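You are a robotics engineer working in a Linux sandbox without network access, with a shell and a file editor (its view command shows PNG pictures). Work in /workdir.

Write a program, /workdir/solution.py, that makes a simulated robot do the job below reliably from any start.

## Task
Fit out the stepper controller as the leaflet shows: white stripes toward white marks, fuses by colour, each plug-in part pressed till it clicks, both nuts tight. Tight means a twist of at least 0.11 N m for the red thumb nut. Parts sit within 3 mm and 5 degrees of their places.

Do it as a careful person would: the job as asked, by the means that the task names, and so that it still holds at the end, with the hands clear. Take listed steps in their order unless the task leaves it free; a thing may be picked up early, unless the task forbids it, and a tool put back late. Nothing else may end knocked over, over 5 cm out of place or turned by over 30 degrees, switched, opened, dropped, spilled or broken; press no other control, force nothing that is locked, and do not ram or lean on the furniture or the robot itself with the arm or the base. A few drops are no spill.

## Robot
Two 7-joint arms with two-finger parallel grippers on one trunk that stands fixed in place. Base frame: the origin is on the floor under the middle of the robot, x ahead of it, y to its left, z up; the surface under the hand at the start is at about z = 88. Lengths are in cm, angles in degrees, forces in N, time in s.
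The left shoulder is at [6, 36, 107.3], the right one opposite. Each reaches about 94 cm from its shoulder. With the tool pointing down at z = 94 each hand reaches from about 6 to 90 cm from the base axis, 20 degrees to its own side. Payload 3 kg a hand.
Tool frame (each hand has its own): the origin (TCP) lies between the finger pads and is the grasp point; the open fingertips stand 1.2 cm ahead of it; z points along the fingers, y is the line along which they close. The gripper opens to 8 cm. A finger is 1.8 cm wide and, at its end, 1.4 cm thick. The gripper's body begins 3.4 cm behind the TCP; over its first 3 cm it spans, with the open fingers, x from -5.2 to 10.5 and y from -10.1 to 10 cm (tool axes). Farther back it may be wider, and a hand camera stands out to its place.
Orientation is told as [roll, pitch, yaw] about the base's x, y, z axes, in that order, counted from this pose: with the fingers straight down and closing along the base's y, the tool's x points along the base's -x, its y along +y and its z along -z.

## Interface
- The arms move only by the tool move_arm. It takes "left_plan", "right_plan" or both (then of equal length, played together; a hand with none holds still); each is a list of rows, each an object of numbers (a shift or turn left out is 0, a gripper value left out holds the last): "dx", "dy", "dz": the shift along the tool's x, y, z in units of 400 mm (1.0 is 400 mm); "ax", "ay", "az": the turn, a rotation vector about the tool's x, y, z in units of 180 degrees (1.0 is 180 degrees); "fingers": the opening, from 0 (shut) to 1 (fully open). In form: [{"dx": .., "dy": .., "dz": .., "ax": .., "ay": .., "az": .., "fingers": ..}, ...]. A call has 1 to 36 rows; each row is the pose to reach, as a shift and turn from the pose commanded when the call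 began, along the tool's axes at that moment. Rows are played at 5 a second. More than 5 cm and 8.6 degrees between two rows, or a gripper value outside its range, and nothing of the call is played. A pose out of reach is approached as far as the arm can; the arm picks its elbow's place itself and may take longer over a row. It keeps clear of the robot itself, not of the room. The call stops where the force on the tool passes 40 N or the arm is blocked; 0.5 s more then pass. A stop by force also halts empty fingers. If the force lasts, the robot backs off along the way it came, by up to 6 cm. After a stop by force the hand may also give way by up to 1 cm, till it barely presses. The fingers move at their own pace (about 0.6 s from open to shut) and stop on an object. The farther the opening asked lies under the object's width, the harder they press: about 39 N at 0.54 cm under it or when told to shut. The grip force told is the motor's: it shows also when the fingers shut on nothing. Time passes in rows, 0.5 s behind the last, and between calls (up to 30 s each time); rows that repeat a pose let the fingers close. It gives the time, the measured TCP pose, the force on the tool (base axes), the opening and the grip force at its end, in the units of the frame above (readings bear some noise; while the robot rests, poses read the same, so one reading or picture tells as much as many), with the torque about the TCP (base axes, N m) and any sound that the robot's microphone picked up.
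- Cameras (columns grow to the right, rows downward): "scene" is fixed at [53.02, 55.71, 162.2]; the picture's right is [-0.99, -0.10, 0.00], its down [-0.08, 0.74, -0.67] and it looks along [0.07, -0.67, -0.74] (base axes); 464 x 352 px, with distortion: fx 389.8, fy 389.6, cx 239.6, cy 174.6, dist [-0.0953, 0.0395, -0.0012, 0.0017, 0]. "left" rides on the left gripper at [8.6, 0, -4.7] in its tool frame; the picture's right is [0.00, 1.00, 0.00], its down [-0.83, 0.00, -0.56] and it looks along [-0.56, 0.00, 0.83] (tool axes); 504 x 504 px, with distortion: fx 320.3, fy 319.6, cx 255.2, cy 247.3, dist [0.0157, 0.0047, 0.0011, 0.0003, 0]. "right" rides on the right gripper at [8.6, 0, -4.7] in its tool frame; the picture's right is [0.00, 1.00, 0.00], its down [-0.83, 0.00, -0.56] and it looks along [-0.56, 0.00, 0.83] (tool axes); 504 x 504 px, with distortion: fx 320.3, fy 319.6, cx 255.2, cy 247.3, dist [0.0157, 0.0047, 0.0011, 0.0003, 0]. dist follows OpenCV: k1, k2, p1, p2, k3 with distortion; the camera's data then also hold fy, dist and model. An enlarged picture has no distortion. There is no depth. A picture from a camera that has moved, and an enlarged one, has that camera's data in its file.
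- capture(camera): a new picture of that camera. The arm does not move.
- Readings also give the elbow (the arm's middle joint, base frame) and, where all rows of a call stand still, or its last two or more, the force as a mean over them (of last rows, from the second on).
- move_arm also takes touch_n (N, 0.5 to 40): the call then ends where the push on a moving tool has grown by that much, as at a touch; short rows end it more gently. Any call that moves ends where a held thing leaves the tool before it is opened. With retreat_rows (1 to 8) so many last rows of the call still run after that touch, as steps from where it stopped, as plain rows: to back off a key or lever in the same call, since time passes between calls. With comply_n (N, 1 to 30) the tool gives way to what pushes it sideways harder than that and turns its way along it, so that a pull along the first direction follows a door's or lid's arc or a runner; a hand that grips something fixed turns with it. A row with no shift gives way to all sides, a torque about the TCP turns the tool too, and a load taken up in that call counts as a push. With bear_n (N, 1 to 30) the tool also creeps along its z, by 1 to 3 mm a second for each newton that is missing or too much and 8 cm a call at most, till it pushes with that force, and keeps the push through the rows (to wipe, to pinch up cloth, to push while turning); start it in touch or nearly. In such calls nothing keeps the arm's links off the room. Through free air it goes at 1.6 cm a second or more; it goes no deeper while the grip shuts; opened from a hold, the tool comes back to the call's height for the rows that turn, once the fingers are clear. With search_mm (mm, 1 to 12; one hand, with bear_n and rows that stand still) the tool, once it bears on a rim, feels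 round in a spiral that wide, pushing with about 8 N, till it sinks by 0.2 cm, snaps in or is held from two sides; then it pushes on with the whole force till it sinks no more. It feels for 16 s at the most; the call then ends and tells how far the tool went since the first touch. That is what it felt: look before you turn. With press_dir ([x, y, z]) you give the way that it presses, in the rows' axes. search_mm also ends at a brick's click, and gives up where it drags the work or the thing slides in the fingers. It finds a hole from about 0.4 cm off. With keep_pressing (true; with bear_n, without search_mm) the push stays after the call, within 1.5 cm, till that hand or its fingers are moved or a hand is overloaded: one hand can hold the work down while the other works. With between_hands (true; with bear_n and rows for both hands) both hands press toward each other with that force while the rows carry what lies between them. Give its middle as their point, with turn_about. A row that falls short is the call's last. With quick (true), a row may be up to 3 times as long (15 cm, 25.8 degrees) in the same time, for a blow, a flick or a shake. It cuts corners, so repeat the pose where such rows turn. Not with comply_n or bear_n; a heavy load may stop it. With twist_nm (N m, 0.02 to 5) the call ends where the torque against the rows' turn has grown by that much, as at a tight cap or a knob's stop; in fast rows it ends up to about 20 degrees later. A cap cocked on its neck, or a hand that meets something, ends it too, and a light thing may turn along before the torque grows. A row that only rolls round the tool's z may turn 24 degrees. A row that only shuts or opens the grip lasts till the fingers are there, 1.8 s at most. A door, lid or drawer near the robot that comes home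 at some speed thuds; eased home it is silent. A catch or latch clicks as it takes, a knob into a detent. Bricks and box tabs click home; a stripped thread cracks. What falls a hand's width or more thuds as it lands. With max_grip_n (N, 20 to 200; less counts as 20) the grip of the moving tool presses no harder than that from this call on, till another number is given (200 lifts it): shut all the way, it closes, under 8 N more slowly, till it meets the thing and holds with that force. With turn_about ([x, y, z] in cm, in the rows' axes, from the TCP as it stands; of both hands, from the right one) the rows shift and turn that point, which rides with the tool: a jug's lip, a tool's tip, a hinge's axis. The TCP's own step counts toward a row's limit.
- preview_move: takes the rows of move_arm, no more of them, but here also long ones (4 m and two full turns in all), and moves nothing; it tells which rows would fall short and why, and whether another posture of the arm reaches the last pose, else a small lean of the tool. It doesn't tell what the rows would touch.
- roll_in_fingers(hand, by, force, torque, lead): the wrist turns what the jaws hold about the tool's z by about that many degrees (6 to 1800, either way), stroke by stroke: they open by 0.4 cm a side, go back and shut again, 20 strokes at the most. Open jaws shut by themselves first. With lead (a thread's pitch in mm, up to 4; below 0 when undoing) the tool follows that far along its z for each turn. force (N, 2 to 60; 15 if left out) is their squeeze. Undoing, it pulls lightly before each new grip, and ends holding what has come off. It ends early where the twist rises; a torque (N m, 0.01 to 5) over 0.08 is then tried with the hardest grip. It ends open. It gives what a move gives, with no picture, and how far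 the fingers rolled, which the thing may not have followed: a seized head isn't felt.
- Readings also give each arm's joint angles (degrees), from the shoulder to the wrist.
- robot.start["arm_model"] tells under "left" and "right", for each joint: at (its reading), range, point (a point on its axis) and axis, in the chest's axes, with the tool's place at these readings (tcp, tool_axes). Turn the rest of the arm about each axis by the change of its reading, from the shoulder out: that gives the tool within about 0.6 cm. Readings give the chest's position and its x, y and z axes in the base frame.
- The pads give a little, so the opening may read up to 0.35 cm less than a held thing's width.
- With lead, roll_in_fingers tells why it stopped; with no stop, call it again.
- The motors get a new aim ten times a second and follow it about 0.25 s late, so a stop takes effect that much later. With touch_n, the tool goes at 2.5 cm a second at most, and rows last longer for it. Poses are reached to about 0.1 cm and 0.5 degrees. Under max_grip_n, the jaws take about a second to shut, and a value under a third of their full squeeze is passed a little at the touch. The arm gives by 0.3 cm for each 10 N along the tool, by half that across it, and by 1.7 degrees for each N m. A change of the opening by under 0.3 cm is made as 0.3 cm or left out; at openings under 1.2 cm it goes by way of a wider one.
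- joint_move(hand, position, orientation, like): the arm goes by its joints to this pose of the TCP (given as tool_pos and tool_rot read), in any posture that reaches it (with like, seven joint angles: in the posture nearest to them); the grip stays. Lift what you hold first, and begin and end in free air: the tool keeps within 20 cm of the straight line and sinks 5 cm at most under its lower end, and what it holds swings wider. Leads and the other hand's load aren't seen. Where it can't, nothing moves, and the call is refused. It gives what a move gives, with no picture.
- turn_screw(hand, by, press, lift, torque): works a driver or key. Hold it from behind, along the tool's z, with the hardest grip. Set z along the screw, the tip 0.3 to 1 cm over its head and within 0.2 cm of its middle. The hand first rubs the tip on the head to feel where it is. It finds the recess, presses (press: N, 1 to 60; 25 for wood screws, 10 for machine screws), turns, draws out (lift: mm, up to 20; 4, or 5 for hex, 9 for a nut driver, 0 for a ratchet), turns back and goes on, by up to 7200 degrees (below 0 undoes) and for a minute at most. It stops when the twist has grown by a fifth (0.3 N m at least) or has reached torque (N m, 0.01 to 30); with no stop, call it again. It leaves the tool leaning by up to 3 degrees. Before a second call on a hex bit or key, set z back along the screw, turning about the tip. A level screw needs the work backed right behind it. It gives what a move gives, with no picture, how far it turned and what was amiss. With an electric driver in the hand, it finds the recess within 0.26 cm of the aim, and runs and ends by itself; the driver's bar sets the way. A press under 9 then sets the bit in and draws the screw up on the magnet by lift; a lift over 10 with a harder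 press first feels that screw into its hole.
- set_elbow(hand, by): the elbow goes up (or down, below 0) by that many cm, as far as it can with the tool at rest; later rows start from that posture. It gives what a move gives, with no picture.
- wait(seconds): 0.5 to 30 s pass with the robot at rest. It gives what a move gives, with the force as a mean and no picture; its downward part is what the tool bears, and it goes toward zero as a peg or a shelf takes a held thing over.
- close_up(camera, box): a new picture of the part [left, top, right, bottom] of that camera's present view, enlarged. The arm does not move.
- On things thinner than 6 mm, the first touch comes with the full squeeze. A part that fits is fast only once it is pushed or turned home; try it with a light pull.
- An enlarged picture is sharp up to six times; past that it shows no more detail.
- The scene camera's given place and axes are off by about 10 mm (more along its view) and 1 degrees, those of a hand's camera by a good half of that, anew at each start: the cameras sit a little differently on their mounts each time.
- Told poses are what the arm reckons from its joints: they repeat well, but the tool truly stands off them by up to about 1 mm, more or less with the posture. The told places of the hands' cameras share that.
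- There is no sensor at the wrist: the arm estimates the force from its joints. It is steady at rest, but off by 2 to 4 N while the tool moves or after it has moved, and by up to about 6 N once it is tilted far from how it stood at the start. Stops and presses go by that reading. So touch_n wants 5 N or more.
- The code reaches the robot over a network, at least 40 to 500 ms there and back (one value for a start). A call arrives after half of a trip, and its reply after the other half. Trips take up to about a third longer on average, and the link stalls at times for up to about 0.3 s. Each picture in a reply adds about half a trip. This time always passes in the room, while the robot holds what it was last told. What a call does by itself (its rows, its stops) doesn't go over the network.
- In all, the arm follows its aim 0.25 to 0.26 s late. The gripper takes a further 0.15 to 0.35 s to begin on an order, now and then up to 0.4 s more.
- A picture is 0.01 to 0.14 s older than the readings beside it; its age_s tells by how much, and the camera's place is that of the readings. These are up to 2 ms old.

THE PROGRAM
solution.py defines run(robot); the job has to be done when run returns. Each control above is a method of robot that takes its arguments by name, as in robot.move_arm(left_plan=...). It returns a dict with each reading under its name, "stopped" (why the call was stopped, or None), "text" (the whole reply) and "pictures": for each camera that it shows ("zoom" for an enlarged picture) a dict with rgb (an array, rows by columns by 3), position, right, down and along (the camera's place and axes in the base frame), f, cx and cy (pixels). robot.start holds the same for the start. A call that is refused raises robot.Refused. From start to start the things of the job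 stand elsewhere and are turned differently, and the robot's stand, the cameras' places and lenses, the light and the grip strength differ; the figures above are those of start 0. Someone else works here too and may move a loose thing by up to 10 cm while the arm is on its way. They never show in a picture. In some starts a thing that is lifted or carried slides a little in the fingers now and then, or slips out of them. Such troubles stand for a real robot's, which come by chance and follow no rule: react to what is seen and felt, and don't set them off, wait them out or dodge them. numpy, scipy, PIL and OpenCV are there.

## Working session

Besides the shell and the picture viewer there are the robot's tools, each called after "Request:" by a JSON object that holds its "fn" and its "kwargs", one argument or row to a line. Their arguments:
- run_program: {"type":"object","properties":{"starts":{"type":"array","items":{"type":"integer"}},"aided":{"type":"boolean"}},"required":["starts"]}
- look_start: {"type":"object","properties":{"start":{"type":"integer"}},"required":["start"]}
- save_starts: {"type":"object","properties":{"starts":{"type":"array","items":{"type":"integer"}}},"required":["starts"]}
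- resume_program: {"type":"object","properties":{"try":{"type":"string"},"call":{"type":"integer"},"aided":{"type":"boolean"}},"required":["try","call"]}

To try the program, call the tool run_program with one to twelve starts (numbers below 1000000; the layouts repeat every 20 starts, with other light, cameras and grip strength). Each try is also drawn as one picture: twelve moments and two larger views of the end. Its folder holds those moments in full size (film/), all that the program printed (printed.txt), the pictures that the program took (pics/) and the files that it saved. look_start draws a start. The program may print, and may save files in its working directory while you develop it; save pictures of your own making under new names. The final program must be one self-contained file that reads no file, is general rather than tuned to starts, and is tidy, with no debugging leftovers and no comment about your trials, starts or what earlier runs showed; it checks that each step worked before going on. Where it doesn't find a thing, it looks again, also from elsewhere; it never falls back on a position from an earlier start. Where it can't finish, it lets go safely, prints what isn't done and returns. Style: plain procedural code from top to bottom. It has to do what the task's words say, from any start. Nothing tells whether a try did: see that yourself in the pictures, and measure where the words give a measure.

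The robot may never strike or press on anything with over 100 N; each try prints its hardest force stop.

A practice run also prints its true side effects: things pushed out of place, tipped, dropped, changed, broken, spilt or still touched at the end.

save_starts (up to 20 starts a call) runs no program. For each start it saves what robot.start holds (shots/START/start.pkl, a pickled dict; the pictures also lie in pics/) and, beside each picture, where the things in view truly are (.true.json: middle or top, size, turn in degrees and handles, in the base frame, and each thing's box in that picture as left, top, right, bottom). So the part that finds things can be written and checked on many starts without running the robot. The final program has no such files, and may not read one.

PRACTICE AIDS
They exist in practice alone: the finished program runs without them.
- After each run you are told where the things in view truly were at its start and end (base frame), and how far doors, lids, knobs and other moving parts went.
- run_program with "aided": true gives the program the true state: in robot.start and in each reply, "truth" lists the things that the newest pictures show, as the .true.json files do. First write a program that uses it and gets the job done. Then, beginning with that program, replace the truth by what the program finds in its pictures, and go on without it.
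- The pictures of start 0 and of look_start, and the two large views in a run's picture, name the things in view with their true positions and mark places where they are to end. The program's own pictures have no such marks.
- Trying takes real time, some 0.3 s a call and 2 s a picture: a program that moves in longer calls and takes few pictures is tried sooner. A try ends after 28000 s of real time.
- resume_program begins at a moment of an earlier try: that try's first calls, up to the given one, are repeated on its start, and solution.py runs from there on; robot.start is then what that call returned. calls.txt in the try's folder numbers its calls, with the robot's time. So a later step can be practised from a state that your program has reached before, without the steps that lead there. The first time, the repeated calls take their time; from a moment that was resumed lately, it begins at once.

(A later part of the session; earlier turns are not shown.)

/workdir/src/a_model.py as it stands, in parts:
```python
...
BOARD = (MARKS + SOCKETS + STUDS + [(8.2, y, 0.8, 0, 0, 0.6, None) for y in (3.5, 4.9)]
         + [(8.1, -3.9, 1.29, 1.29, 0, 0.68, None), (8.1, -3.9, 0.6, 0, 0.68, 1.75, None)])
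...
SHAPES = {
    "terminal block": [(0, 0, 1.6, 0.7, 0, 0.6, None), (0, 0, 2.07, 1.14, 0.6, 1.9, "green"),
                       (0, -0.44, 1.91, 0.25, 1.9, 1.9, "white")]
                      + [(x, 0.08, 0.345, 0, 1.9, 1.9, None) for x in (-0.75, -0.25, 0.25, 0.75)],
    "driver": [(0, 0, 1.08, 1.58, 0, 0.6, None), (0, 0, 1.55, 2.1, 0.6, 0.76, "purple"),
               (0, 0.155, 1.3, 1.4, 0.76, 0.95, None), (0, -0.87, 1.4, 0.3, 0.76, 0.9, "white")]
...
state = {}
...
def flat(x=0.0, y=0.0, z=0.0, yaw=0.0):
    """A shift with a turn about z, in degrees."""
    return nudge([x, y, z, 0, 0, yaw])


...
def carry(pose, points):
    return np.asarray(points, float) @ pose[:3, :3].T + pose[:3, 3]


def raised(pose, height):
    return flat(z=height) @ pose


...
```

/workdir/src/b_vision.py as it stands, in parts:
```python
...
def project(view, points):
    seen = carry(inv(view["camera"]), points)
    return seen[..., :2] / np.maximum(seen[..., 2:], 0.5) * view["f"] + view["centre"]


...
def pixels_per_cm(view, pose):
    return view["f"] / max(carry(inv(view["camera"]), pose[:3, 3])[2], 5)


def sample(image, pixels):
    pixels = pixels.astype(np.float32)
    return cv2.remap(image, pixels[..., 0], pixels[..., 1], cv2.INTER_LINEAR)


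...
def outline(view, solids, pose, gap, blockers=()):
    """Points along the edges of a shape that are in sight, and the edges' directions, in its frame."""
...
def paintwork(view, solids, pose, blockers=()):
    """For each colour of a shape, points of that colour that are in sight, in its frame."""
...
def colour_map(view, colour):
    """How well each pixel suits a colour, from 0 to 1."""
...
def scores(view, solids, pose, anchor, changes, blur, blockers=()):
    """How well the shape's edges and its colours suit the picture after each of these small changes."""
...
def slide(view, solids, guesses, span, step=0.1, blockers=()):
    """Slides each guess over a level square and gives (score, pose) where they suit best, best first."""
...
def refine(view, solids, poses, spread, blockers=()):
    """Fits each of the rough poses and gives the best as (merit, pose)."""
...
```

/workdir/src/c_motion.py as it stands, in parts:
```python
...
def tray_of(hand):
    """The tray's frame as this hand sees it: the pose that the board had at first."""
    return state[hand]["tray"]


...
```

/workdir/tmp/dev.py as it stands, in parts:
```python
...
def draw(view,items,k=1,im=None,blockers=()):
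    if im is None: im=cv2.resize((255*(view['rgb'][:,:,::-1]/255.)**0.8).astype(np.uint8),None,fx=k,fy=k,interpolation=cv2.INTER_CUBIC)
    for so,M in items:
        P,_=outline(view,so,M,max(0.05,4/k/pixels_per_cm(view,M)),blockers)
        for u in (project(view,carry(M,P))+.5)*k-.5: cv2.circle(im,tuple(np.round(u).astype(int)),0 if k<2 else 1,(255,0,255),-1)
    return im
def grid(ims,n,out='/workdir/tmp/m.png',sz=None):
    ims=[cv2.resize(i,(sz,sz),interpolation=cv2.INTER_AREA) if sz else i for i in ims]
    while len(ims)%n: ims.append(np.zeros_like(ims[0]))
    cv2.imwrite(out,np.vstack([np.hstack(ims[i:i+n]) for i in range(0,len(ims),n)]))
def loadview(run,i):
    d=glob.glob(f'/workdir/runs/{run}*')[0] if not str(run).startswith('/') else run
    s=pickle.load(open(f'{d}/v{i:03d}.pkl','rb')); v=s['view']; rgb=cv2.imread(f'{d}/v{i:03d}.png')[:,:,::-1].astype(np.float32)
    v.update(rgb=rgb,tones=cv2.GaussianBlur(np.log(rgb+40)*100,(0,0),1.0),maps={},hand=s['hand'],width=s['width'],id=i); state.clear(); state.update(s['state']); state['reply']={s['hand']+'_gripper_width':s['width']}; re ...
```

View /workdir/tmp/m.png

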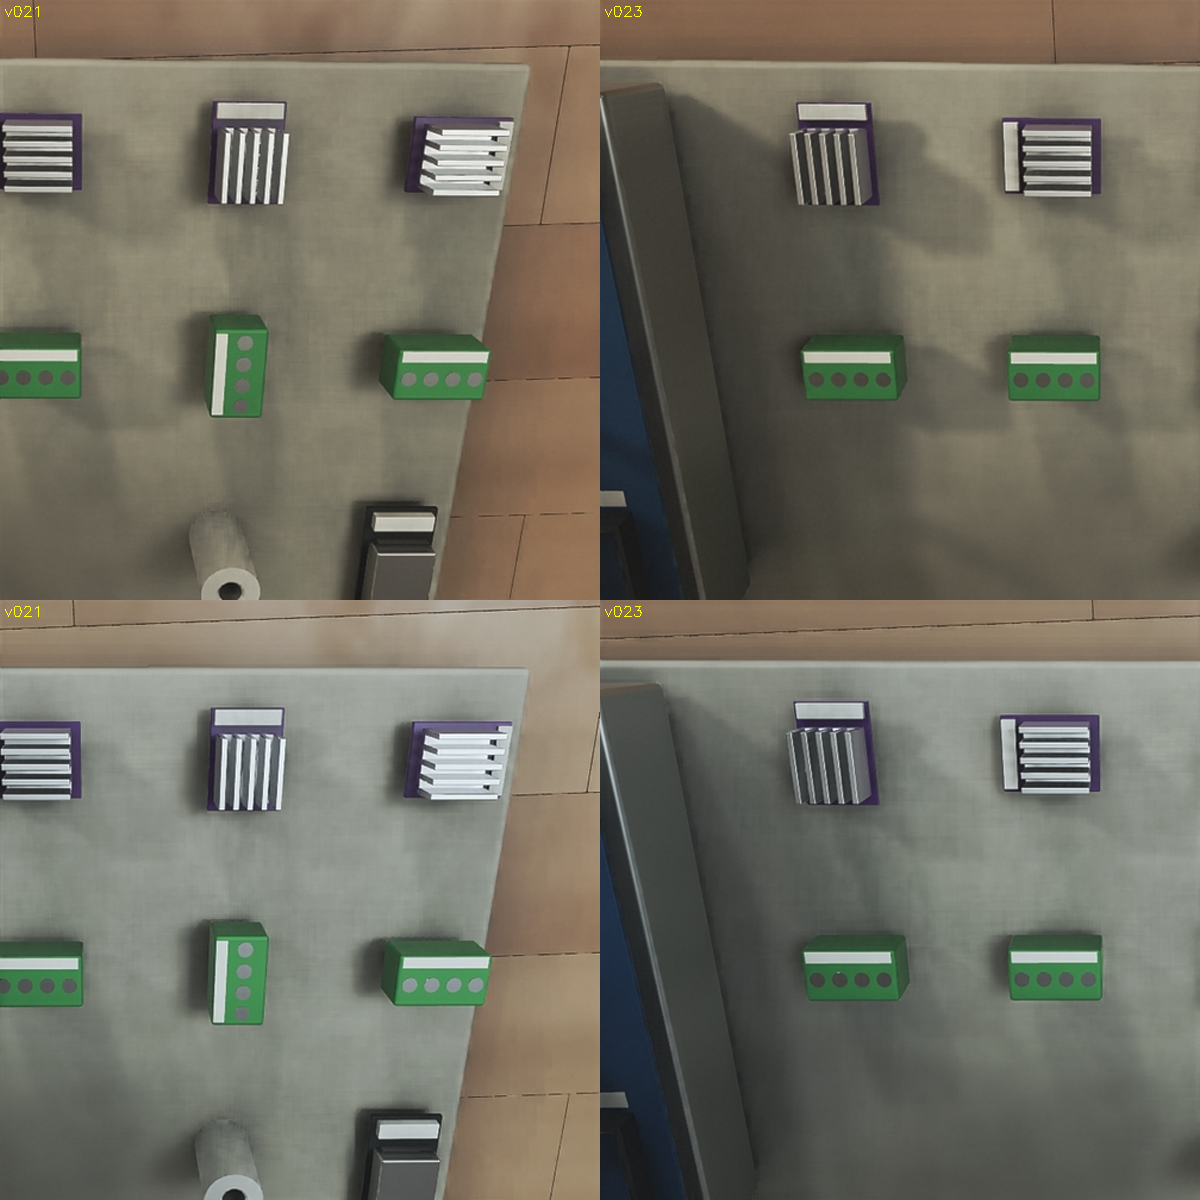

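```bash
cd /workdir && cat > tmp/t5.py <<'E'
exec(open('/workdir/tmp/dev.py').read())
for run in ('013_start11','013_start0'):
  for i in (2,3,8,9):
    v=loadview(run,i); h=v['hand']; b=tray_of(h) 
    sc,p=refine(v,BOARD,[slide(v,BOARD,[raised(b,r) for r in(-1.5,-.75,0,.75,1.5)],3,.15)[0][1]],[0.15, 0.15, 0.3, 0.6, 0.6, 0.7])
    pw=paintwork(v,BOARD,p)
    print(run,i,h,round(sc,2),{c:np.median(sample(v['rgb'],project(v,carry(p,s))[None])[0],0) for c,s in pw.items()})
  for i,ps in ((21,[(-22.62,0),(-27.22,-90)]),(23,[(-13.42,0),(-18.02,90)])):
    v=loadview(run,i); t=tray_of(v['hand'])
    for x,yaw in ps:
        p=t@flat(x,-4.62,-3.76,yaw); p=refine(v,SHAPES['driver'],[p],[.05,.05,.02,0,0,1])[1]
        pw=paintwork(v,SHAPES['driver'],p)
        c=sample(v['rgb'],project(v,carry(p,pw['purple']))[None])[0]
        print(run,i,x,len(c),np.median(c,0),cv2.cvtColor(np.median(c,0)[None,None],cv2.COLOR_RGB2HSV)[0,0],scores(v,SHAPES['driver'],p,p,np.zeros((1,6)),.035)[:,0],{k:sample(colour_map(v,k),project(v,carry(p,s))[None]).mean().round(2) for k,s in pw.items()}, 'tray',np.median(v['rgb'][200:400,100:300].reshape(-1,3),0))
E
python3 tmp/t5.py
```

```text
013_start11 2 right 0.54 {'white': array([182.834, 181.049, 164.57 ], dtype=float32), 'green': array([40.82 , 74.   , 45.609], dtype=float32)}
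013_start11 3 right 0.51 {'white': array([202.324, 201.322, 187.182], dtype=float32), 'green': array([43.289, 78.025, 49.451], dtype=float32)}
013_start11 8 left 0.5 {'white': array([170.484, 167.115, 151.416], dtype=float32), 'green': array([36.089, 60.859, 40.031], dtype=float32)}
013_start11 9 left 0.51 {'white': array([181.281, 179.914, 167.082], dtype=float32), 'green': array([36.017, 62.346, 41.406], dtype=float32)}
013_start11 21 -22.62 57 [64.338 59.156 63.672] [307.712   0.081  64.338] [0.591 0.242] {'purple': np.float32(0.0), 'white': np.float32(0.5)} tray [127. 123. 104.]
013_start11 21 -27.22 50 [64.675 58.483 61.94 ] [326.498   0.096  64.675] [0.627 0.369] {'purple': np.float32(0.01), 'white': np.float32(0.73)} tray [127. 123. 104.]
013_start11 23 -13.42 49 [71.211 64.859 68.73 ] [323.432   0.089  71.211] [0.69  0.303] {'purple': np.float32(0.0), 'white': np.float32(0.58)} tray [76. 76. 65.]
013_start11 23 -18.02 60 [90.324 81.503 82.938] [350.245   0.098  90.324] [0.74  0.207] {'purple': np.float32(0.0), 'white': np.float32(0.44)} tray [76. 76. 65.]
013_start0 2 right 0.52 {'white': array([204.788, 214.547, 215.713], dtype=float32), 'green': array([46.516, 92.871, 64.002], dtype=float32)}
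013_start0 3 right 0.51 {'white': array([197.693, 205.93 , 208.21 ], dtype=float32), 'green': array([43.141, 84.111, 58.513], dtype=float32)}
013_start0 8 left 0.56 {'white': array([148.188, 157.635, 154.103], dtype=float32), 'green': array([31.038, 57.639, 41.906], dtype=float32)}
013_start0 9 left 0.58 {'white': array([189.394, 199.021, 198.461], dtype=float32), 'green': array([38.453, 73.26 , 50.902], dtype=float32)}
013_start0 21 -22.62 59 [86.568 83.668 97.068] [252.986   0.138  97.068] [0.593 0.263] {'purple': np.float32(0.03), 'white': np.float32(0.47)} tray [138. 144. 135.]
013_start0 21 -27.22 51 [78.536 71.344 93.561] [259.424   0.237  93.561] [0.607 0.392] {'purple': np.float32(0.15), 'white': np.float32(0.64)} tray [138. 144. 135.]
013_start0 23 -13.42 52 [74.785 74.155 81.797] [244.946   0.093  81.797] [0.675 0.349] {'purple': np.float32(0.11), 'white': np.float32(0.62)} tray [82. 87. 81.]
013_start0 23 -18.02 60 [90.656 89.375 99.136] [247.876   0.098  99.136] [0.695 0.194] {'purple': np.float32(0.02), 'white': np.float32(0.36)} tray [82. 87. 81.]
```

```bash
cd /workdir && for r in 013_start11 013_start0; do echo "#### $r"; sed -n '/== module/,$p' runs/$r/printed.txt | grep -v "m driver\|== driver\|no driver" | sed -e 's/  */ /g' | cut -c1-260 | head -120; done
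```

```text
#### 013_start11
== module [-8. 3.9] call 112 t=333
 plan left hold (0.00,0.25,2.30|0.0,0.0,0.0) from (-27.24,5.54,-3.80|0.0,0.0,0.0) to (-7.99,3.91,0.10|0.0,0.0,-0.2)
[v035] m module 0.68 (-27.15,5.54,-3.79|0.0,-0.0,0.4)
[v036] held 0.34 (-0.00,0.00,0.00|0.0,0.0,-0.0) 0.40 (-0.07,0.01,0.04|-0.0,0.7,0.0) board 0.47 (0.04,0.10,-0.02|0.0,0.1,-0.0)
 c122 move l bear_n=10 [-7.94 4.29 2.92] F [-4.2, -0.6, 11.4] Tz 0.0 w 1.86 | 
 c123 move l bear_n=18 [-7.94 4.28 2.91] F [-7.0, 1.0, 19.0] Tz -0.02 w 1.86 | 
 c124 move l bear_n=18 search_mm=3 [-8.02 4.04 2.72] F [-0.8, -0.5, 0.9] Tz 0.07 w 1.86 | stopped in row 3 (left hand): it sank and bears again, or is held from two sides the left tool went since the first touch: [-0.24, 0.08, -0.17]
 c125 move l bear_n=25 [-8.02 4.15 2.43] F [-7.4, 4.8, 25.1] Tz 0.09 w 1.88 | heard: snap
fitted module True 0.03
== red fuse [-7.4 -3.9] call 187 t=503
 plan right hold (0.00,0.00,2.10|0.0,0.0,180.0) from (17.97,-4.63,-3.66|0.0,-0.0,-0.2) to (-7.36,-3.80,0.10|0.0,0.0,-0.0)
[v077] m red fuse 0.90 (18.09,-4.63,-3.66|-0.0,-0.0,0.0)
[v078] held 0.43 (0.00,0.00,0.00|0.0,0.0,-0.0) 0.52 (0.02,0.01,0.01|0.0,2.2,-0.0) board 0.67 (-0.04,-0.21,0.03|0.0,0.0,1.2)
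 c198 move r bear_n=10 [-7.4 -4.29 2.84] F [-0.5, -0.5, 8.5] Tz 0.02 w 0.42 | 
 c199 move r bear_n=18 [-7.39 -4.29 2.83] F [-3.0, -3.7, 17.7] Tz 0.03 w 0.42 | 
 c200 move r bear_n=18 search_mm=3 [-7.29 -4.3 2.3 ] F [-2.9, 0.4, 2.8] Tz 0.04 w 0.42 | stopped in row 3 (right hand): it sank and bears again, or is held from two sides the right tool went since the first touch: [-0.01, -0.09, -0.54] heard: snap
fitted red fuse True 0.07
== blue fuse [-4.4 -3.9] call 202 t=566
 plan left hold (0.00,0.00,2.10|0.0,0.0,0.0) from (22.55,-4.62,-3.69|0.0,-0.0,1.5) to (-4.36,-4.20,0.10|0.0,0.0,1.2)
[v079] m blue fuse 0.86 (22.61,-4.82,-3.70|-0.0,0.0,0.3)
[v080] held 0.49 (-0.00,-0.00,0.00|-0.0,0.0,-0.0) 0.54 (-0.10,-0.00,0.08|-0.0,1.6,-0.0) board 0.59 (-0.11,-0.17,0.02|0.0,0.1,1.1)
 c213 move l bear_n=10 [-4.43 -4.24 2.75] F [-4.7, 1.7, 9.9] Tz -0.08 w 0.42 | 
 c214 move l bear_n=18 [-4.42 -4.23 2.71] F [-7.5, 4.0, 18.5] Tz -0.08 w 0.42 | 
 c215 move l bear_n=18 search_mm=3 [-4.53 -4.82 2.57] F [-9.1, -0.7, 10.6] Tz -0.04 w 0.42 | the left tool went since the first touch: [-0.61, 0.13, -0.14]
 c216 move l bear_n=25 [-4.53 -4.8 2.24] F [-14.0, 1.1, 23.9] Tz 0.01 w 0.44 | heard: snap
fitted blue fuse True 0.01
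== yellow fuse [-1.4 -3.9] call 218 t=667
 plan right hold (0.00,0.00,2.10|0.0,0.0,180.0) from (13.38,-4.64,-3.67|-0.0,-0.0,-0.3) to (-1.43,-4.10,0.10|0.0,0.0,1.1)
[v081] m yellow fuse 0.86 (13.43,-4.66,-3.73|-0.0,-0.0,-0.2)
[v082] held 0.43 (-0.00,0.00,0.00|0.0,0.0,-0.0) 0.52 (-0.00,0.00,0.04|-0.0,2.8,-0.0) board 0.63 (-0.21,-0.65,0.00|0.1,0.0,2.8)
 c229 move r bear_n=10 [-1.48 -4.62 2.81] F [-1.8, -0.8, 9.3] Tz 0.11 w 0.42 | 
 c230 move r bear_n=18 [-1.48 -4.62 2.81] F [-4.0, -2.9, 17.1] Tz 0.12 w 0.42 | 
 c231 move r bear_n=18 search_mm=3 [-1.12 -4.72 2.57] F [0.4, 1.5, 2.4] Tz 0.02 w 0.42 | stopped in row 3 (right hand): it sank and bears again, or is held from two sides the right tool went since the first touch: [-0.14, -0.36, -0.23]
 c232 move r bear_n=25 [-1.15 -4.73 2.27] F [-7.3, -4.9, 26.4] Tz 0.12 w 0.42 | heard: snap
fitted yellow fuse True 0.07
== relay [ 1.8 -3.9] call 234 t=730
 plan right hold (0.10,-0.00,2.37|7.9,-0.0,179.8) from (13.37,-0.02,-3.77|0.0,-0.0,1.4) to (1.78,-4.46,0.10|0.0,0.0,2.8)
[v083] m relay 0.77 (13.34,-0.05,-3.82|0.0,-0.0,0.8)
[v084] held 0.46 (0.00,0.00,0.00|0.0,-0.0,-0.0) 0.66 (0.15,0.00,-0.06|0.0,2.2,-0.1) SLID board 0.60 (-0.03,-0.73,0.01|0.1,-0.0,3.5)
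 c244 move r bear_n=10 [ 2.24 -4.51 2.94] F [-2.3, -1.1, 9.8] Tz 0.03 w 1.84 | 
 c245 move r bear_n=18 [ 2.23 -4.52 2.81] F [-4.4, -3.0, 17.7] Tz -0.03 w 1.84 | 
 c246 move r bear_n=25 [ 2.22 -4.49 2.48] F [-6.5, -4.5, 24.7] Tz -0.01 w 1.84 | heard: snap
fitted relay True -0.06
== relay [ 5. -3.9] call 248 t=776
 plan right hold (0.00,0.00,2.30|0.0,0.0,180.0) from (17.97,-0.02,-3.75|0.0,0.0,1.2) to (5.20,-4.32,0.10|0.0,0.0,3.5)
[v085] m relay 0.83 (17.96,-0.03,-3.83|0.0,0.0,0.2)
 c254 move r [17.94 -0.01 6.52] F [-1.0, 0.6, 0.1] Tz 0.01 w 0.0 | stopped in row 4 (right hand): the held thing left the tool
TROUBLE the right hand did not get where it was sent
[v086] [v087] m relay 0.73 (18.08,0.05,-3.76|0.0,-0.0,0.7)
 plan right hold (0.00,0.00,2.30|0.0,0.0,180.0) from (18.08,0.05,-3.76|0.0,-0.0,0.7) to (5.20,-4.32,0.10|0.0,0.0,3.5)
[v088] m relay 0.83 (18.07,0.04,-3.84|0.0,-0.0,-0.2)
[v089] held 0.06 (0.00,0.00,0.00|-0.0,-0.0,-0.0) 0.77 (0.18,0.00,-0.25|0.0,2.9,-0.1) SLID board 0.55 (0.04,-0.68,-0.00|0.0,-0.0,3.7)
 c268 move r bear_n=10 [ 5.37 -4.23 2.99] F [0.5, 0.9, 9.9] Tz 0.04 w 1.84 | 
 c269 move r bear_n=18 [ 5.4 -4.23 2.81] F [-2.8, -1.3, 19.0] Tz 0.13 w 1.84 | 
 c270 move r bear_n=25 [ 5.38 -4.24 2.58] F [-4.3, -2.9, 25.4] Tz 0.11 w 1.84 | heard: snap
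fitted relay True -0.06
== pillar [8. 0.3] call 272 t=838
 plan right hold (0.00,0.00,3.00|0.0,0.0,180.0) from (22.56,5.07,-3.81|0.0,0.0,-0.0) to (8.00,0.13,0.00|0.0,0.0,3.7)
[v090] m pillar 0.80 (22.54,5.04,-3.83|0.0,0.0,-0.0)
[v091] held 0.41 (0.00,0.00,-0.00|0.0,-0.0,-0.0) 0.65 (-0.01,0.00,0.06|0.0,0.2,-0.0) SLID board 0.56 (0.02,-0.68,0.01|-0.0,-0.0,3.7)
 c282 move r bear_n=6 [7.95 0.16 2.96] F [-2.0, -1.1, 6.3] Tz 0.09 w 1.31 | 
fitted pillar True -0.0
== pillar [-8. 0.3] call 284 t=868
 plan left hold (0.00,0.00,3.00|0.0,0.0,0.0) from (-22.63,5.08,-3.80|0.0,-0.0,0.0) to (-7.98,-0.91,0.00|0.0,0.0,3.7)
[v092] m pillar 0.87 (-22.58,5.06,-3.76|-0.0,0.0,0.0)
[v093] held 0.52 (-0.00,0.00,0.00|0.0,0.0,0.0) 0.71 (-0.03,0.02,-0.02|-0.1,0.2,0.0) SLID board 0.49 (0.02,-0.68,0.03|0.0,0.0,3.7)
 c295 move l bear_n=6 [-7.97 -0.9 3.1 ] F [-4.5, 2.6, 7.6] Tz 0.02 w 1.31 | 
fitted pillar True 0.05
== bridge [0. 0.3] call 297 t=905
 plan left hold (3.40,0.00,1.75|-0.0,-0.0,-90.0) from (0.06,11.04,-2.93|-0.0,0.0,0.1) to (-0.00,-0.38,3.00|0.0,0.0,3.7)
[v094] m bridge 0.56 (0.05,11.11,-2.97|-0.0,0.0,0.1)
[v095] held 0.36 (-0.00,0.00,-0.00|0.0,0.0,-0.0) 0.59 (-0.04,0.01,-0.02|-0.1,0.5,0.1) SLID board 0.31 (0.02,-0.75,0.02|0.0,0.0,3.8)
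 c307 move l bear_n=6 [ 3.46 -0.21 4.81] F [-3.0, 1.4, 5.9] Tz 0.14 w 2.91 | 
fitted bridge True 0.02
== nut [-8. 0.3] call 309 t=950
 plan left hold (0.00,0.00,1.60|0.0,0.0,0.0) from (22.55,-0.02,-3.76|-0.0,0.0,-0.0) to (-7.98,-0.98,3.30|0.0,0.0,3.8)
[v096] m nut 0.90 (22.57,-0.20,-3.77|-0.0,0.0,-0.0)
[v097] held 0.69 (0.00,0.00,0.00|0.0,-0.0,-0.0) 0.71 (0.01,0.01,0.01|-0.0,0.1,0.0) board 0.23 (0.04,-0.70,-0.01|-0.1,0.1,3.7)
 c318 move l touch_n=5 [-8.02 -0.92 5.39] F [-1.5, 0.4, -0.3] Tz -0.03 w 1.5 | stopped in row 3 (left hand): the force on the tool changed by as much as was asked
 c319 move l bear_n=4 [-8.02 -0.92 5.39] F [-2.6, 1.0, 3.7] Tz -0.01 w 1.5 | 
nut height 0.4894531914849125
 c320 roll l by=1800 force=15 torque=0.16 lead=0.8 [-7.79 -1.12 5.17] F [-0.9, 0.4, 0.8] Tz -0.14 w 2.53 | fingers rolled: 1020.0 strokes: 7
nut height 0.26907057118121713
[v098] c322 roll l by=1800 force=15 torque=0.16 lead=0.8 [-7.95 -0.93 5.06] F [-0.7, 1.7, 0.1] Tz 0.04 w 2.53 | fingers rolled: 910.0 strokes: 6
nut height 0.15454875987737182
[v099] c324 roll l by=1800 force=15 torque=0.16 lead=0.8 [-8.09 -1.25 5. ] F [-2.1, -0.1, -1.2] Tz -0.1 w 2.55 | the twist at the wrist rose to the torque asked for fingers rolled: 249.0 strokes: 4 stopped: the twist at the wrist rose to the torque asked for
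nut height 0.10030223390981519
[v100] fitted nut True 0.12
== nut [8. 0.3] call 327 t=1258
 plan right hold (0.00,0.00,1.60|0.0,0.0,180.0) from (27.13,-0.02,-3.74|-0.0,0.0,-0.0) to (8.00,0.11,3.30|0.0,0.0,3.7)
[v101] m nut 0.91 (27.21,0.01,-3.78|-0.0,0.0,-0.0)
[v102] held 0.70 (0.00,-0.00,0.00|-0.0,-0.0,0.0) 0.70 (-0.03,-0.00,0.04|-0.0,-0.3,-0.0) board 0.54 (0.05,-0.71,0.02|0.0,0.0,3.7)
 c337 move r touch_n=5 [7.99 0.12 5.35] F [0.9, 0.1, 2.9] Tz 0.06 w 1.41 | stopped in row 3 (right hand): the force on the tool changed by as much as was asked
 c338 move r bear_n=4 [7.99 0.11 5.35] F [0.3, -0.4, 5.1] Tz 0.06 w 1.41 | 
nut height 0.4322470168290522
 c339 roll r by=1800 force=15 torque=0.16 lead=0.8 [ 7.99 -0.06 5.15] F [0.5, -0.5, 2.7] Tz 0.05 w 2.43 | fingers rolled: 1060.0 strokes: 7
nut height 0.23231945554782385
[v103] c341 roll r by=1800 force=15 torque=0.16 lead=0.8 [7.99 0.07 5. ] F [0.0, 1.1, 2.3] Tz 0.07 w 2.43 | fingers rolled: 900.0 strokes: 6
nut height 0.08735956854887661
[v104] c343 roll r by=1800 force=15 torque=0.16 lead=0.8 [ 7.97 -0.1 4.97] F [-0.9, 0.5, 0.8] Tz 0.13 w 2.45 | the twist at the wrist rose to the torque asked for fingers rolled: 223.0 strokes: 4 stopped: the twist at the wrist rose to the torque asked for
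nut height 0.053640775816063524
[v105] fitted nut True 0.06
#### 013_start0
== module [-8. 3.9] call 113 t=364
 plan left hold (0.00,0.25,2.30|0.0,0.0,0.0) from (-27.24,5.51,-3.77|0.0,-0.0,-0.1) to (-7.98,3.91,0.10|0.0,0.0,-0.1)
[v035] m module 0.77 (-27.20,5.57,-3.69|0.0,-0.0,0.3)
[v036] held 0.45 (0.00,0.00,0.00|-0.0,0.0,0.0) 0.47 (0.08,-0.00,-0.09|-0.1,-0.7,0.3) board 0.55 (0.02,0.04,-0.01|-0.0,0.0,0.0)
 c124 move l bear_n=10 [-8.07 4.25 3.02] F [0.7, 5.5, 9.4] Tz 0.12 w 1.88 | 
 c125 move l bear_n=18 [-8.07 4.24 3.01] F [-1.7, 7.2, 16.6] Tz 0.1 w 1.88 | 
 c126 move l bear_n=18 search_mm=3 [-8.11 4.19 2.54] F [2.2, 2.1, 0.9] Tz 0.11 w 1.88 | stopped in row 3 (left hand): it sank and bears again, or is held from two sides the left tool went since the first touch: [-0.06, 0.03, -0.47] heard: snap
fitted module True 0.14
== red fuse [-7.4 -3.9] call 188 t=570
 plan right hold (0.00,0.00,2.10|0.0,0.0,180.0) from (17.98,-4.58,-3.68|0.0,0.0,-0.7) to (-7.38,-3.86,0.10|0.0,0.0,0.0)
[v077] m red fuse 0.92 (17.96,-4.66,-3.74|0.0,0.0,0.1)
[v078] held 0.18 (0.00,0.00,0.00|0.0,0.0,-0.0) 0.50 (-0.09,0.09,0.10|-0.1,3.2,0.6) SLID board 0.78 (0.04,-0.06,0.04|0.1,-0.0,-0.1)
 c199 move r bear_n=10 [-7.45 -3.92 2.72] F [-2.9, -2.2, 10.3] Tz -0.07 w 0.43 | 
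 c200 move r bear_n=18 [-7.45 -3.92 2.72] F [-4.9, -4.4, 17.9] Tz -0.07 w 0.43 | 
 c201 move r bear_n=18 search_mm=3 [-7.45 -4.24 2.57] F [-5.2, 9.6, 7.4] Tz 0.04 w 0.43 | the right tool went since the first touch: [-0.34, 0.01, -0.16]
 c202 move r bear_n=25 [-7.46 -4.24 2.26] F [-10.2, 8.7, 25.8] Tz 0.01 w 0.43 | heard: snap
fitted red fuse True 0.13
== blue fuse [-4.4 -3.9] call 204 t=678
 plan right hold (0.00,0.00,2.10|0.0,0.0,180.0) from (22.59,-4.59,-3.67|0.0,-0.0,1.5) to (-4.37,-3.96,0.10|0.0,0.0,-0.1)
[v079] m blue fuse 0.88 (22.60,-4.65,-3.72|-0.0,-0.0,0.4)
[v080] held 0.00 (0.00,0.00,0.00|-0.0,-0.0,-0.0) 0.39 (-0.20,0.09,0.27|-0.1,0.4,0.6) SLID board 0.71 (-0.11,-0.38,0.06|0.1,-0.0,-0.5)
 c214 move r bear_n=10 [-4.79 -4.18 2.81] F [-2.8, -2.1, 11.2] Tz -0.09 w 0.43 | 
 c215 move r bear_n=18 [-4.8 -4.16 2.8 ] F [-4.3, -3.8, 17.1] Tz -0.08 w 0.43 | 
 c216 move r bear_n=18 search_mm=3 [-4.56 -4.27 2.23] F [0.4, 0.3, -0.3] Tz -0.06 w 0.43 | stopped in row 3 (right hand): it sank and bears again, or is held from two sides the right tool went since the first touch: [-0.13, -0.22, -0.59] heard: snap
fitted blue fuse True 0.24
== yellow fuse [-1.4 -3.9] call 218 t=736
 plan right hold (0.00,0.00,2.10|0.0,0.0,180.0) from (13.38,-4.59,-3.73|-0.0,0.0,-0.2) to (-1.54,-4.27,0.10|0.0,0.0,-0.5)
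[v081] m yellow fuse 0.91 (13.35,-4.68,-3.76|0.0,0.0,0.6)
[v082] held 0.00 (0.00,-0.00,0.00|-0.0,0.0,0.0) 0.49 (0.00,0.10,0.17|-0.1,5.0,0.5) SLID board 0.69 (-0.11,-0.38,0.04|0.1,-0.0,-0.5)
 c228 move r bear_n=10 [-1.55 -4.16 2.71] F [-3.5, -4.7, 10.1] Tz -0.1 w 0.43 | 
 c229 move r bear_n=18 [-1.55 -4.16 2.7 ] F [-6.3, -6.9, 17.1] Tz -0.05 w 0.43 | 
 c230 move r bear_n=18 search_mm=3 [-1.42 -4.21 2.23] F [2.0, 1.5, -0.9] Tz -0.02 w 0.43 | stopped in row 3 (right hand): it sank and bears again, or is held from two sides the right tool went since the first touch: [-0.04, -0.11, -0.48] heard: snap
fitted yellow fuse True 0.17
== relay [ 1.8 -3.9] call 232 t=796
 plan right hold (0.10,-0.00,2.37|7.9,-0.0,179.8) from (13.38,0.02,-3.75|0.0,-0.0,-0.1) to (1.65,-4.29,0.10|0.0,0.0,-0.5)
[v083] m relay 0.87 (13.35,-0.08,-3.82|0.0,0.0,0.2)
[v084] held 0.15 (0.00,0.00,0.00|0.0,-0.0,-0.0) 0.71 (0.12,0.07,0.03|-0.0,1.9,-0.1) SLID board 0.61 (-0.13,-0.33,0.03|0.1,-0.1,-0.6)
 c242 move r bear_n=10 [ 1.8 -4.19 2.9 ] F [-3.5, 1.2, 8.7] Tz -0.1 w 1.86 | 
 c243 move r bear_n=18 [ 1.81 -4.2 2.61] F [-4.6, 0.4, 15.7] Tz -0.07 w 1.86 | 
 c244 move r bear_n=25 [ 1.77 -4.18 2.5 ] F [-8.1, -0.8, 26.3] Tz -0.11 w 1.86 | heard: snap
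fitted relay True 0.03
== relay [ 5. -3.9] call 246 t=846
 plan right hold (0.00,0.00,2.30|0.0,0.0,180.0) from (17.99,0.02,-3.76|0.0,0.0,1.0) to (4.83,-4.29,0.10|0.0,0.0,-0.6)
[v085] m relay 0.84 (17.95,-0.06,-3.81|0.0,0.0,0.4)
[v086] held 0.38 (0.00,-0.00,0.00|-0.0,-0.0,0.0) 0.78 (0.11,0.08,-0.01|0.0,2.5,-0.2) SLID board 0.56 (-0.12,-0.30,0.02|0.1,-0.1,-0.6)
 c256 move r bear_n=10 [ 4.9 -4.21 2.87] F [-1.1, 3.0, 9.8] Tz 0.02 w 1.86 | 
 c257 move r bear_n=18 [ 4.87 -4.19 2.69] F [-3.8, 0.1, 18.2] Tz 0.03 w 1.86 | 
 c258 move r bear_n=25 [ 4.87 -4.2 2.39] F [-5.4, -1.1, 24.8] Tz 0.02 w 1.86 | heard: snap
fitted relay True -0.04
== pillar [8. 0.3] call 260 t=899
 plan right hold (0.00,0.00,3.00|0.0,0.0,180.0) from (22.58,5.06,-3.73|0.0,-0.0,0.0) to (7.88,-0.08,0.00|0.0,0.0,-0.6)
[v087] m pillar 0.79 (22.59,5.02,-3.74|-0.0,-0.0,0.0)
[v088] held 0.34 (0.00,0.00,-0.00|0.0,-0.0,-0.0) 0.63 (0.03,0.06,0.02|-0.3,0.4,0.0) SLID board 0.54 (-0.14,-0.26,0.06|0.1,0.0,-0.6)
 c270 move r bear_n=6 [ 7.89 -0.01 3.08] F [-0.5, 0.6, 6.3] Tz 0.0 w 1.32 | 
fitted pillar True 0.04
== pillar [-8. 0.3] call 272 t=936
 plan left hold (0.00,0.00,3.00|0.0,0.0,0.0) from (-22.64,5.06,-3.77|0.0,-0.0,0.0) to (-8.14,0.13,0.00|0.0,0.0,-0.6)
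[v089] m pillar 0.88 (-22.57,5.06,-3.75|-0.0,-0.0,0.0)
[v090] held 0.38 (0.00,-0.00,0.00|-0.0,0.0,-0.0) 0.78 (-0.03,0.00,-0.04|-0.1,0.3,-0.0) SLID board 0.49 (-0.15,-0.26,0.01|-0.0,0.1,-0.5)
 c283 move l bear_n=6 [-8.16 0.12 3.08] F [0.0, 2.4, 5.7] Tz 0.19 w 1.32 | 
fitted pillar True 0.02
== bridge [0. 0.3] call 285 t=979
 plan right hold (3.40,0.00,1.75|-0.0,-0.0,-90.0) from (-0.04,11.09,-2.99|-0.0,0.0,0.0) to (-0.15,0.04,3.00|0.0,0.0,-0.5)
[v091] m bridge 0.55 (-0.01,11.09,-2.96|-0.0,0.0,0.1)
[v092] held 0.46 (0.00,0.00,0.00|0.0,0.0,-0.0) 0.58 (0.01,0.08,-0.01|-0.1,0.4,-0.4) board 0.29 (-0.09,-0.28,0.02|0.1,0.1,-0.5)
 c295 move r touch_n=6 [ 3.25 -0.04 6.11] F [0.9, 1.7, -1.1] Tz -0.2 w 2.91 | stopped in row 1 (right hand): the force on the tool changed by as much as was asked
 c296 move r bear_n=6 [3.26 0. 4.81] F [-2.5, 0.9, 6.2] Tz 0.03 w 2.91 | 
fitted bridge True 0.05
== nut [-8. 0.3] call 298 t=1021
 plan right hold (0.00,0.00,1.60|0.0,0.0,180.0) from (22.59,0.02,-3.78|-0.0,0.0,0.0) to (-8.09,0.10,3.30|0.0,0.0,-0.5)
[v093] m nut 0.94 (22.59,-0.04,-3.77|-0.0,-0.0,0.0)
[v094] held 0.23 (-0.00,0.00,0.00|0.0,0.0,0.0) 0.65 (0.06,0.08,-0.09|-0.0,0.4,-0.0) SLID board 0.43 (-0.17,-0.38,0.04|0.1,-0.0,-0.5)
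 c307 move r touch_n=5 [-8.15 0.06 5.5 ] F [-0.3, 1.8, -0.3] Tz -0.07 w 1.5 | stopped in row 2 (right hand): the force on the tool changed by as much as was asked
 c308 move r bear_n=4 [-8.15 0.06 5.5 ] F [-1.0, 0.9, 3.2] Tz -0.05 w 1.5 | 
nut height 0.47100206544243406
 c309 roll r by=1800 force=15 torque=0.16 lead=0.8 [-8.14 0.02 5.31] F [1.1, -0.6, -1.3] Tz 0.03 w 2.53 | fingers rolled: 1050.0 strokes: 7
nut height 0.28089151642259935
[v095] c311 roll r by=1800 force=15 torque=0.16 lead=0.8 [-8.14 0.07 5.15] F [1.0, 0.9, 0.7] Tz 0.02 w 2.53 | fingers rolled: 900.0 strokes: 6
nut height 0.12106207184325513
[v096] c313 roll r by=1800 force=15 torque=0.16 lead=0.8 [-8.13 0.03 5.18] F [1.5, 1.2, -0.1] Tz -0.01 w 2.52 | the twist at the wrist rose to the torque asked for fingers rolled: 223.0 strokes: 4 stopped: the twist at the wrist rose to the torque asked for
nut height 0.14555014411926948
[v097] fitted nut True 0.16
== nut [8. 0.3] call 316 t=1326
 plan right hold (0.00,0.00,1.60|0.0,0.0,180.0) from (27.21,0.04,-3.80|0.0,-0.0,0.0) to (7.83,-0.14,3.30|0.0,0.0,-0.5)
[v098] m nut 0.92 (27.19,-0.01,-3.78|-0.0,-0.0,0.0)
[v099] held 0.41 (0.00,0.00,0.00|0.0,0.0,-0.0) 0.64 (-0.00,0.08,-0.00|-0.0,-0.1,-0.0) SLID board 0.55 (-0.18,-0.23,0.03|0.2,-0.1,-0.8)
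 c325 move r touch_n=5 [ 7.79 -0. 5.41] F [-1.0, 1.0, -1.6] Tz 0.17 w 1.5 | stopped in row 2 (right hand): the force on the tool changed by as much as was asked
 c326 move r bear_n=4 [ 7.79 -0. 5.41] F [-2.5, -0.1, 4.0] Tz 0.17 w 1.5 | 
nut height 0.4647078176263051
 c327 roll r by=1800 force=15 torque=0.16 lead=0.8 [ 7.87 -0.1 5.17] F [0.1, 0.4, -2.1] Tz 0.0 w 2.53 | fingers rolled: 1060.0 strokes: 7
nut height 0.22446337826718832
[v100] c329 roll r by=1800 force=15 torque=0.16 lead=0.8 [ 7.9 -0.07 4.95] F [-0.4, -1.0, -1.0] Tz -0.07 w 2.53 | fingers rolled: 900.0 strokes: 6
nut height 0.005460960857320174
[v101] c331 roll r by=1800 force=15 torque=0.16 lead=0.8 [ 7.89 -0.13 4.95] F [0.9, 0.9, 0.3] Tz 0.06 w 2.44 | the twist at the wrist rose to the torque asked for fingers rolled: 224.0 strokes: 4 stopped: the twist at the wrist rose to the torque asked for
nut height 0.007179045189218414
[v102] fitted nut True -0.0
```

```bash
cd /workdir && cat > tmp/t6.py <<'E'
exec(open('/workdir/tmp/dev.py').read())
def crop(v,p,half,sz=450,items=(),bl=()):
    c=project(v,p); s=half*pixels_per_cm(v,flat(*p)); k=sz/2/s
    M=np.array([[k,0,sz/2-k*c[0]],[0,k,sz/2-k*c[1]]])
    im=cv2.warpAffine((255*(v['rgb'][:,:,::-1]/255.)**0.7).astype(np.uint8),M,(sz,sz),flags=cv2.INTER_CUBIC)
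    for so,P in items:
        pts,_=outline(v,so,P,half/25,bl)
        for u in project(v,carry(P,pts))@M[:,:2].T+M[:,2]: cv2.circle(im,tuple(np.round(u).astype(int)),1,(255,0,255),-1)
    return im
if __name__=='__main__':
  ims=[]
  for run,i,kind in (('013_start11',78,'red fuse'),('013_start11',80,'blue fuse'),('013_start0',82,'yellow fuse'),('013_start11',84,'relay'),('013_start0',86,'relay'),('013_start0',36,'module')):
    v=loadview(run,i); h=v['hand']; p=v['tool']@state[h]['held']
    ims.append(crop(v,carry(p,[0,0,1]),1.8))
  for run,i,kind in (('013_start11',77,'red fuse'),('013_start0',81,'yellow fuse'),('013_start0',85,'relay')):
    v=loadview(run,i); ims.append(cv2.resize(draw(v,[]),(450,450)))
  grid(ims,3)
E
sed -n '/^def crop/,/return im$/p' tmp/t6.py >> tmp/dev.py; rm -f tmp/m.png; python3 tmp/t6.py
```

```text
(no output)
```

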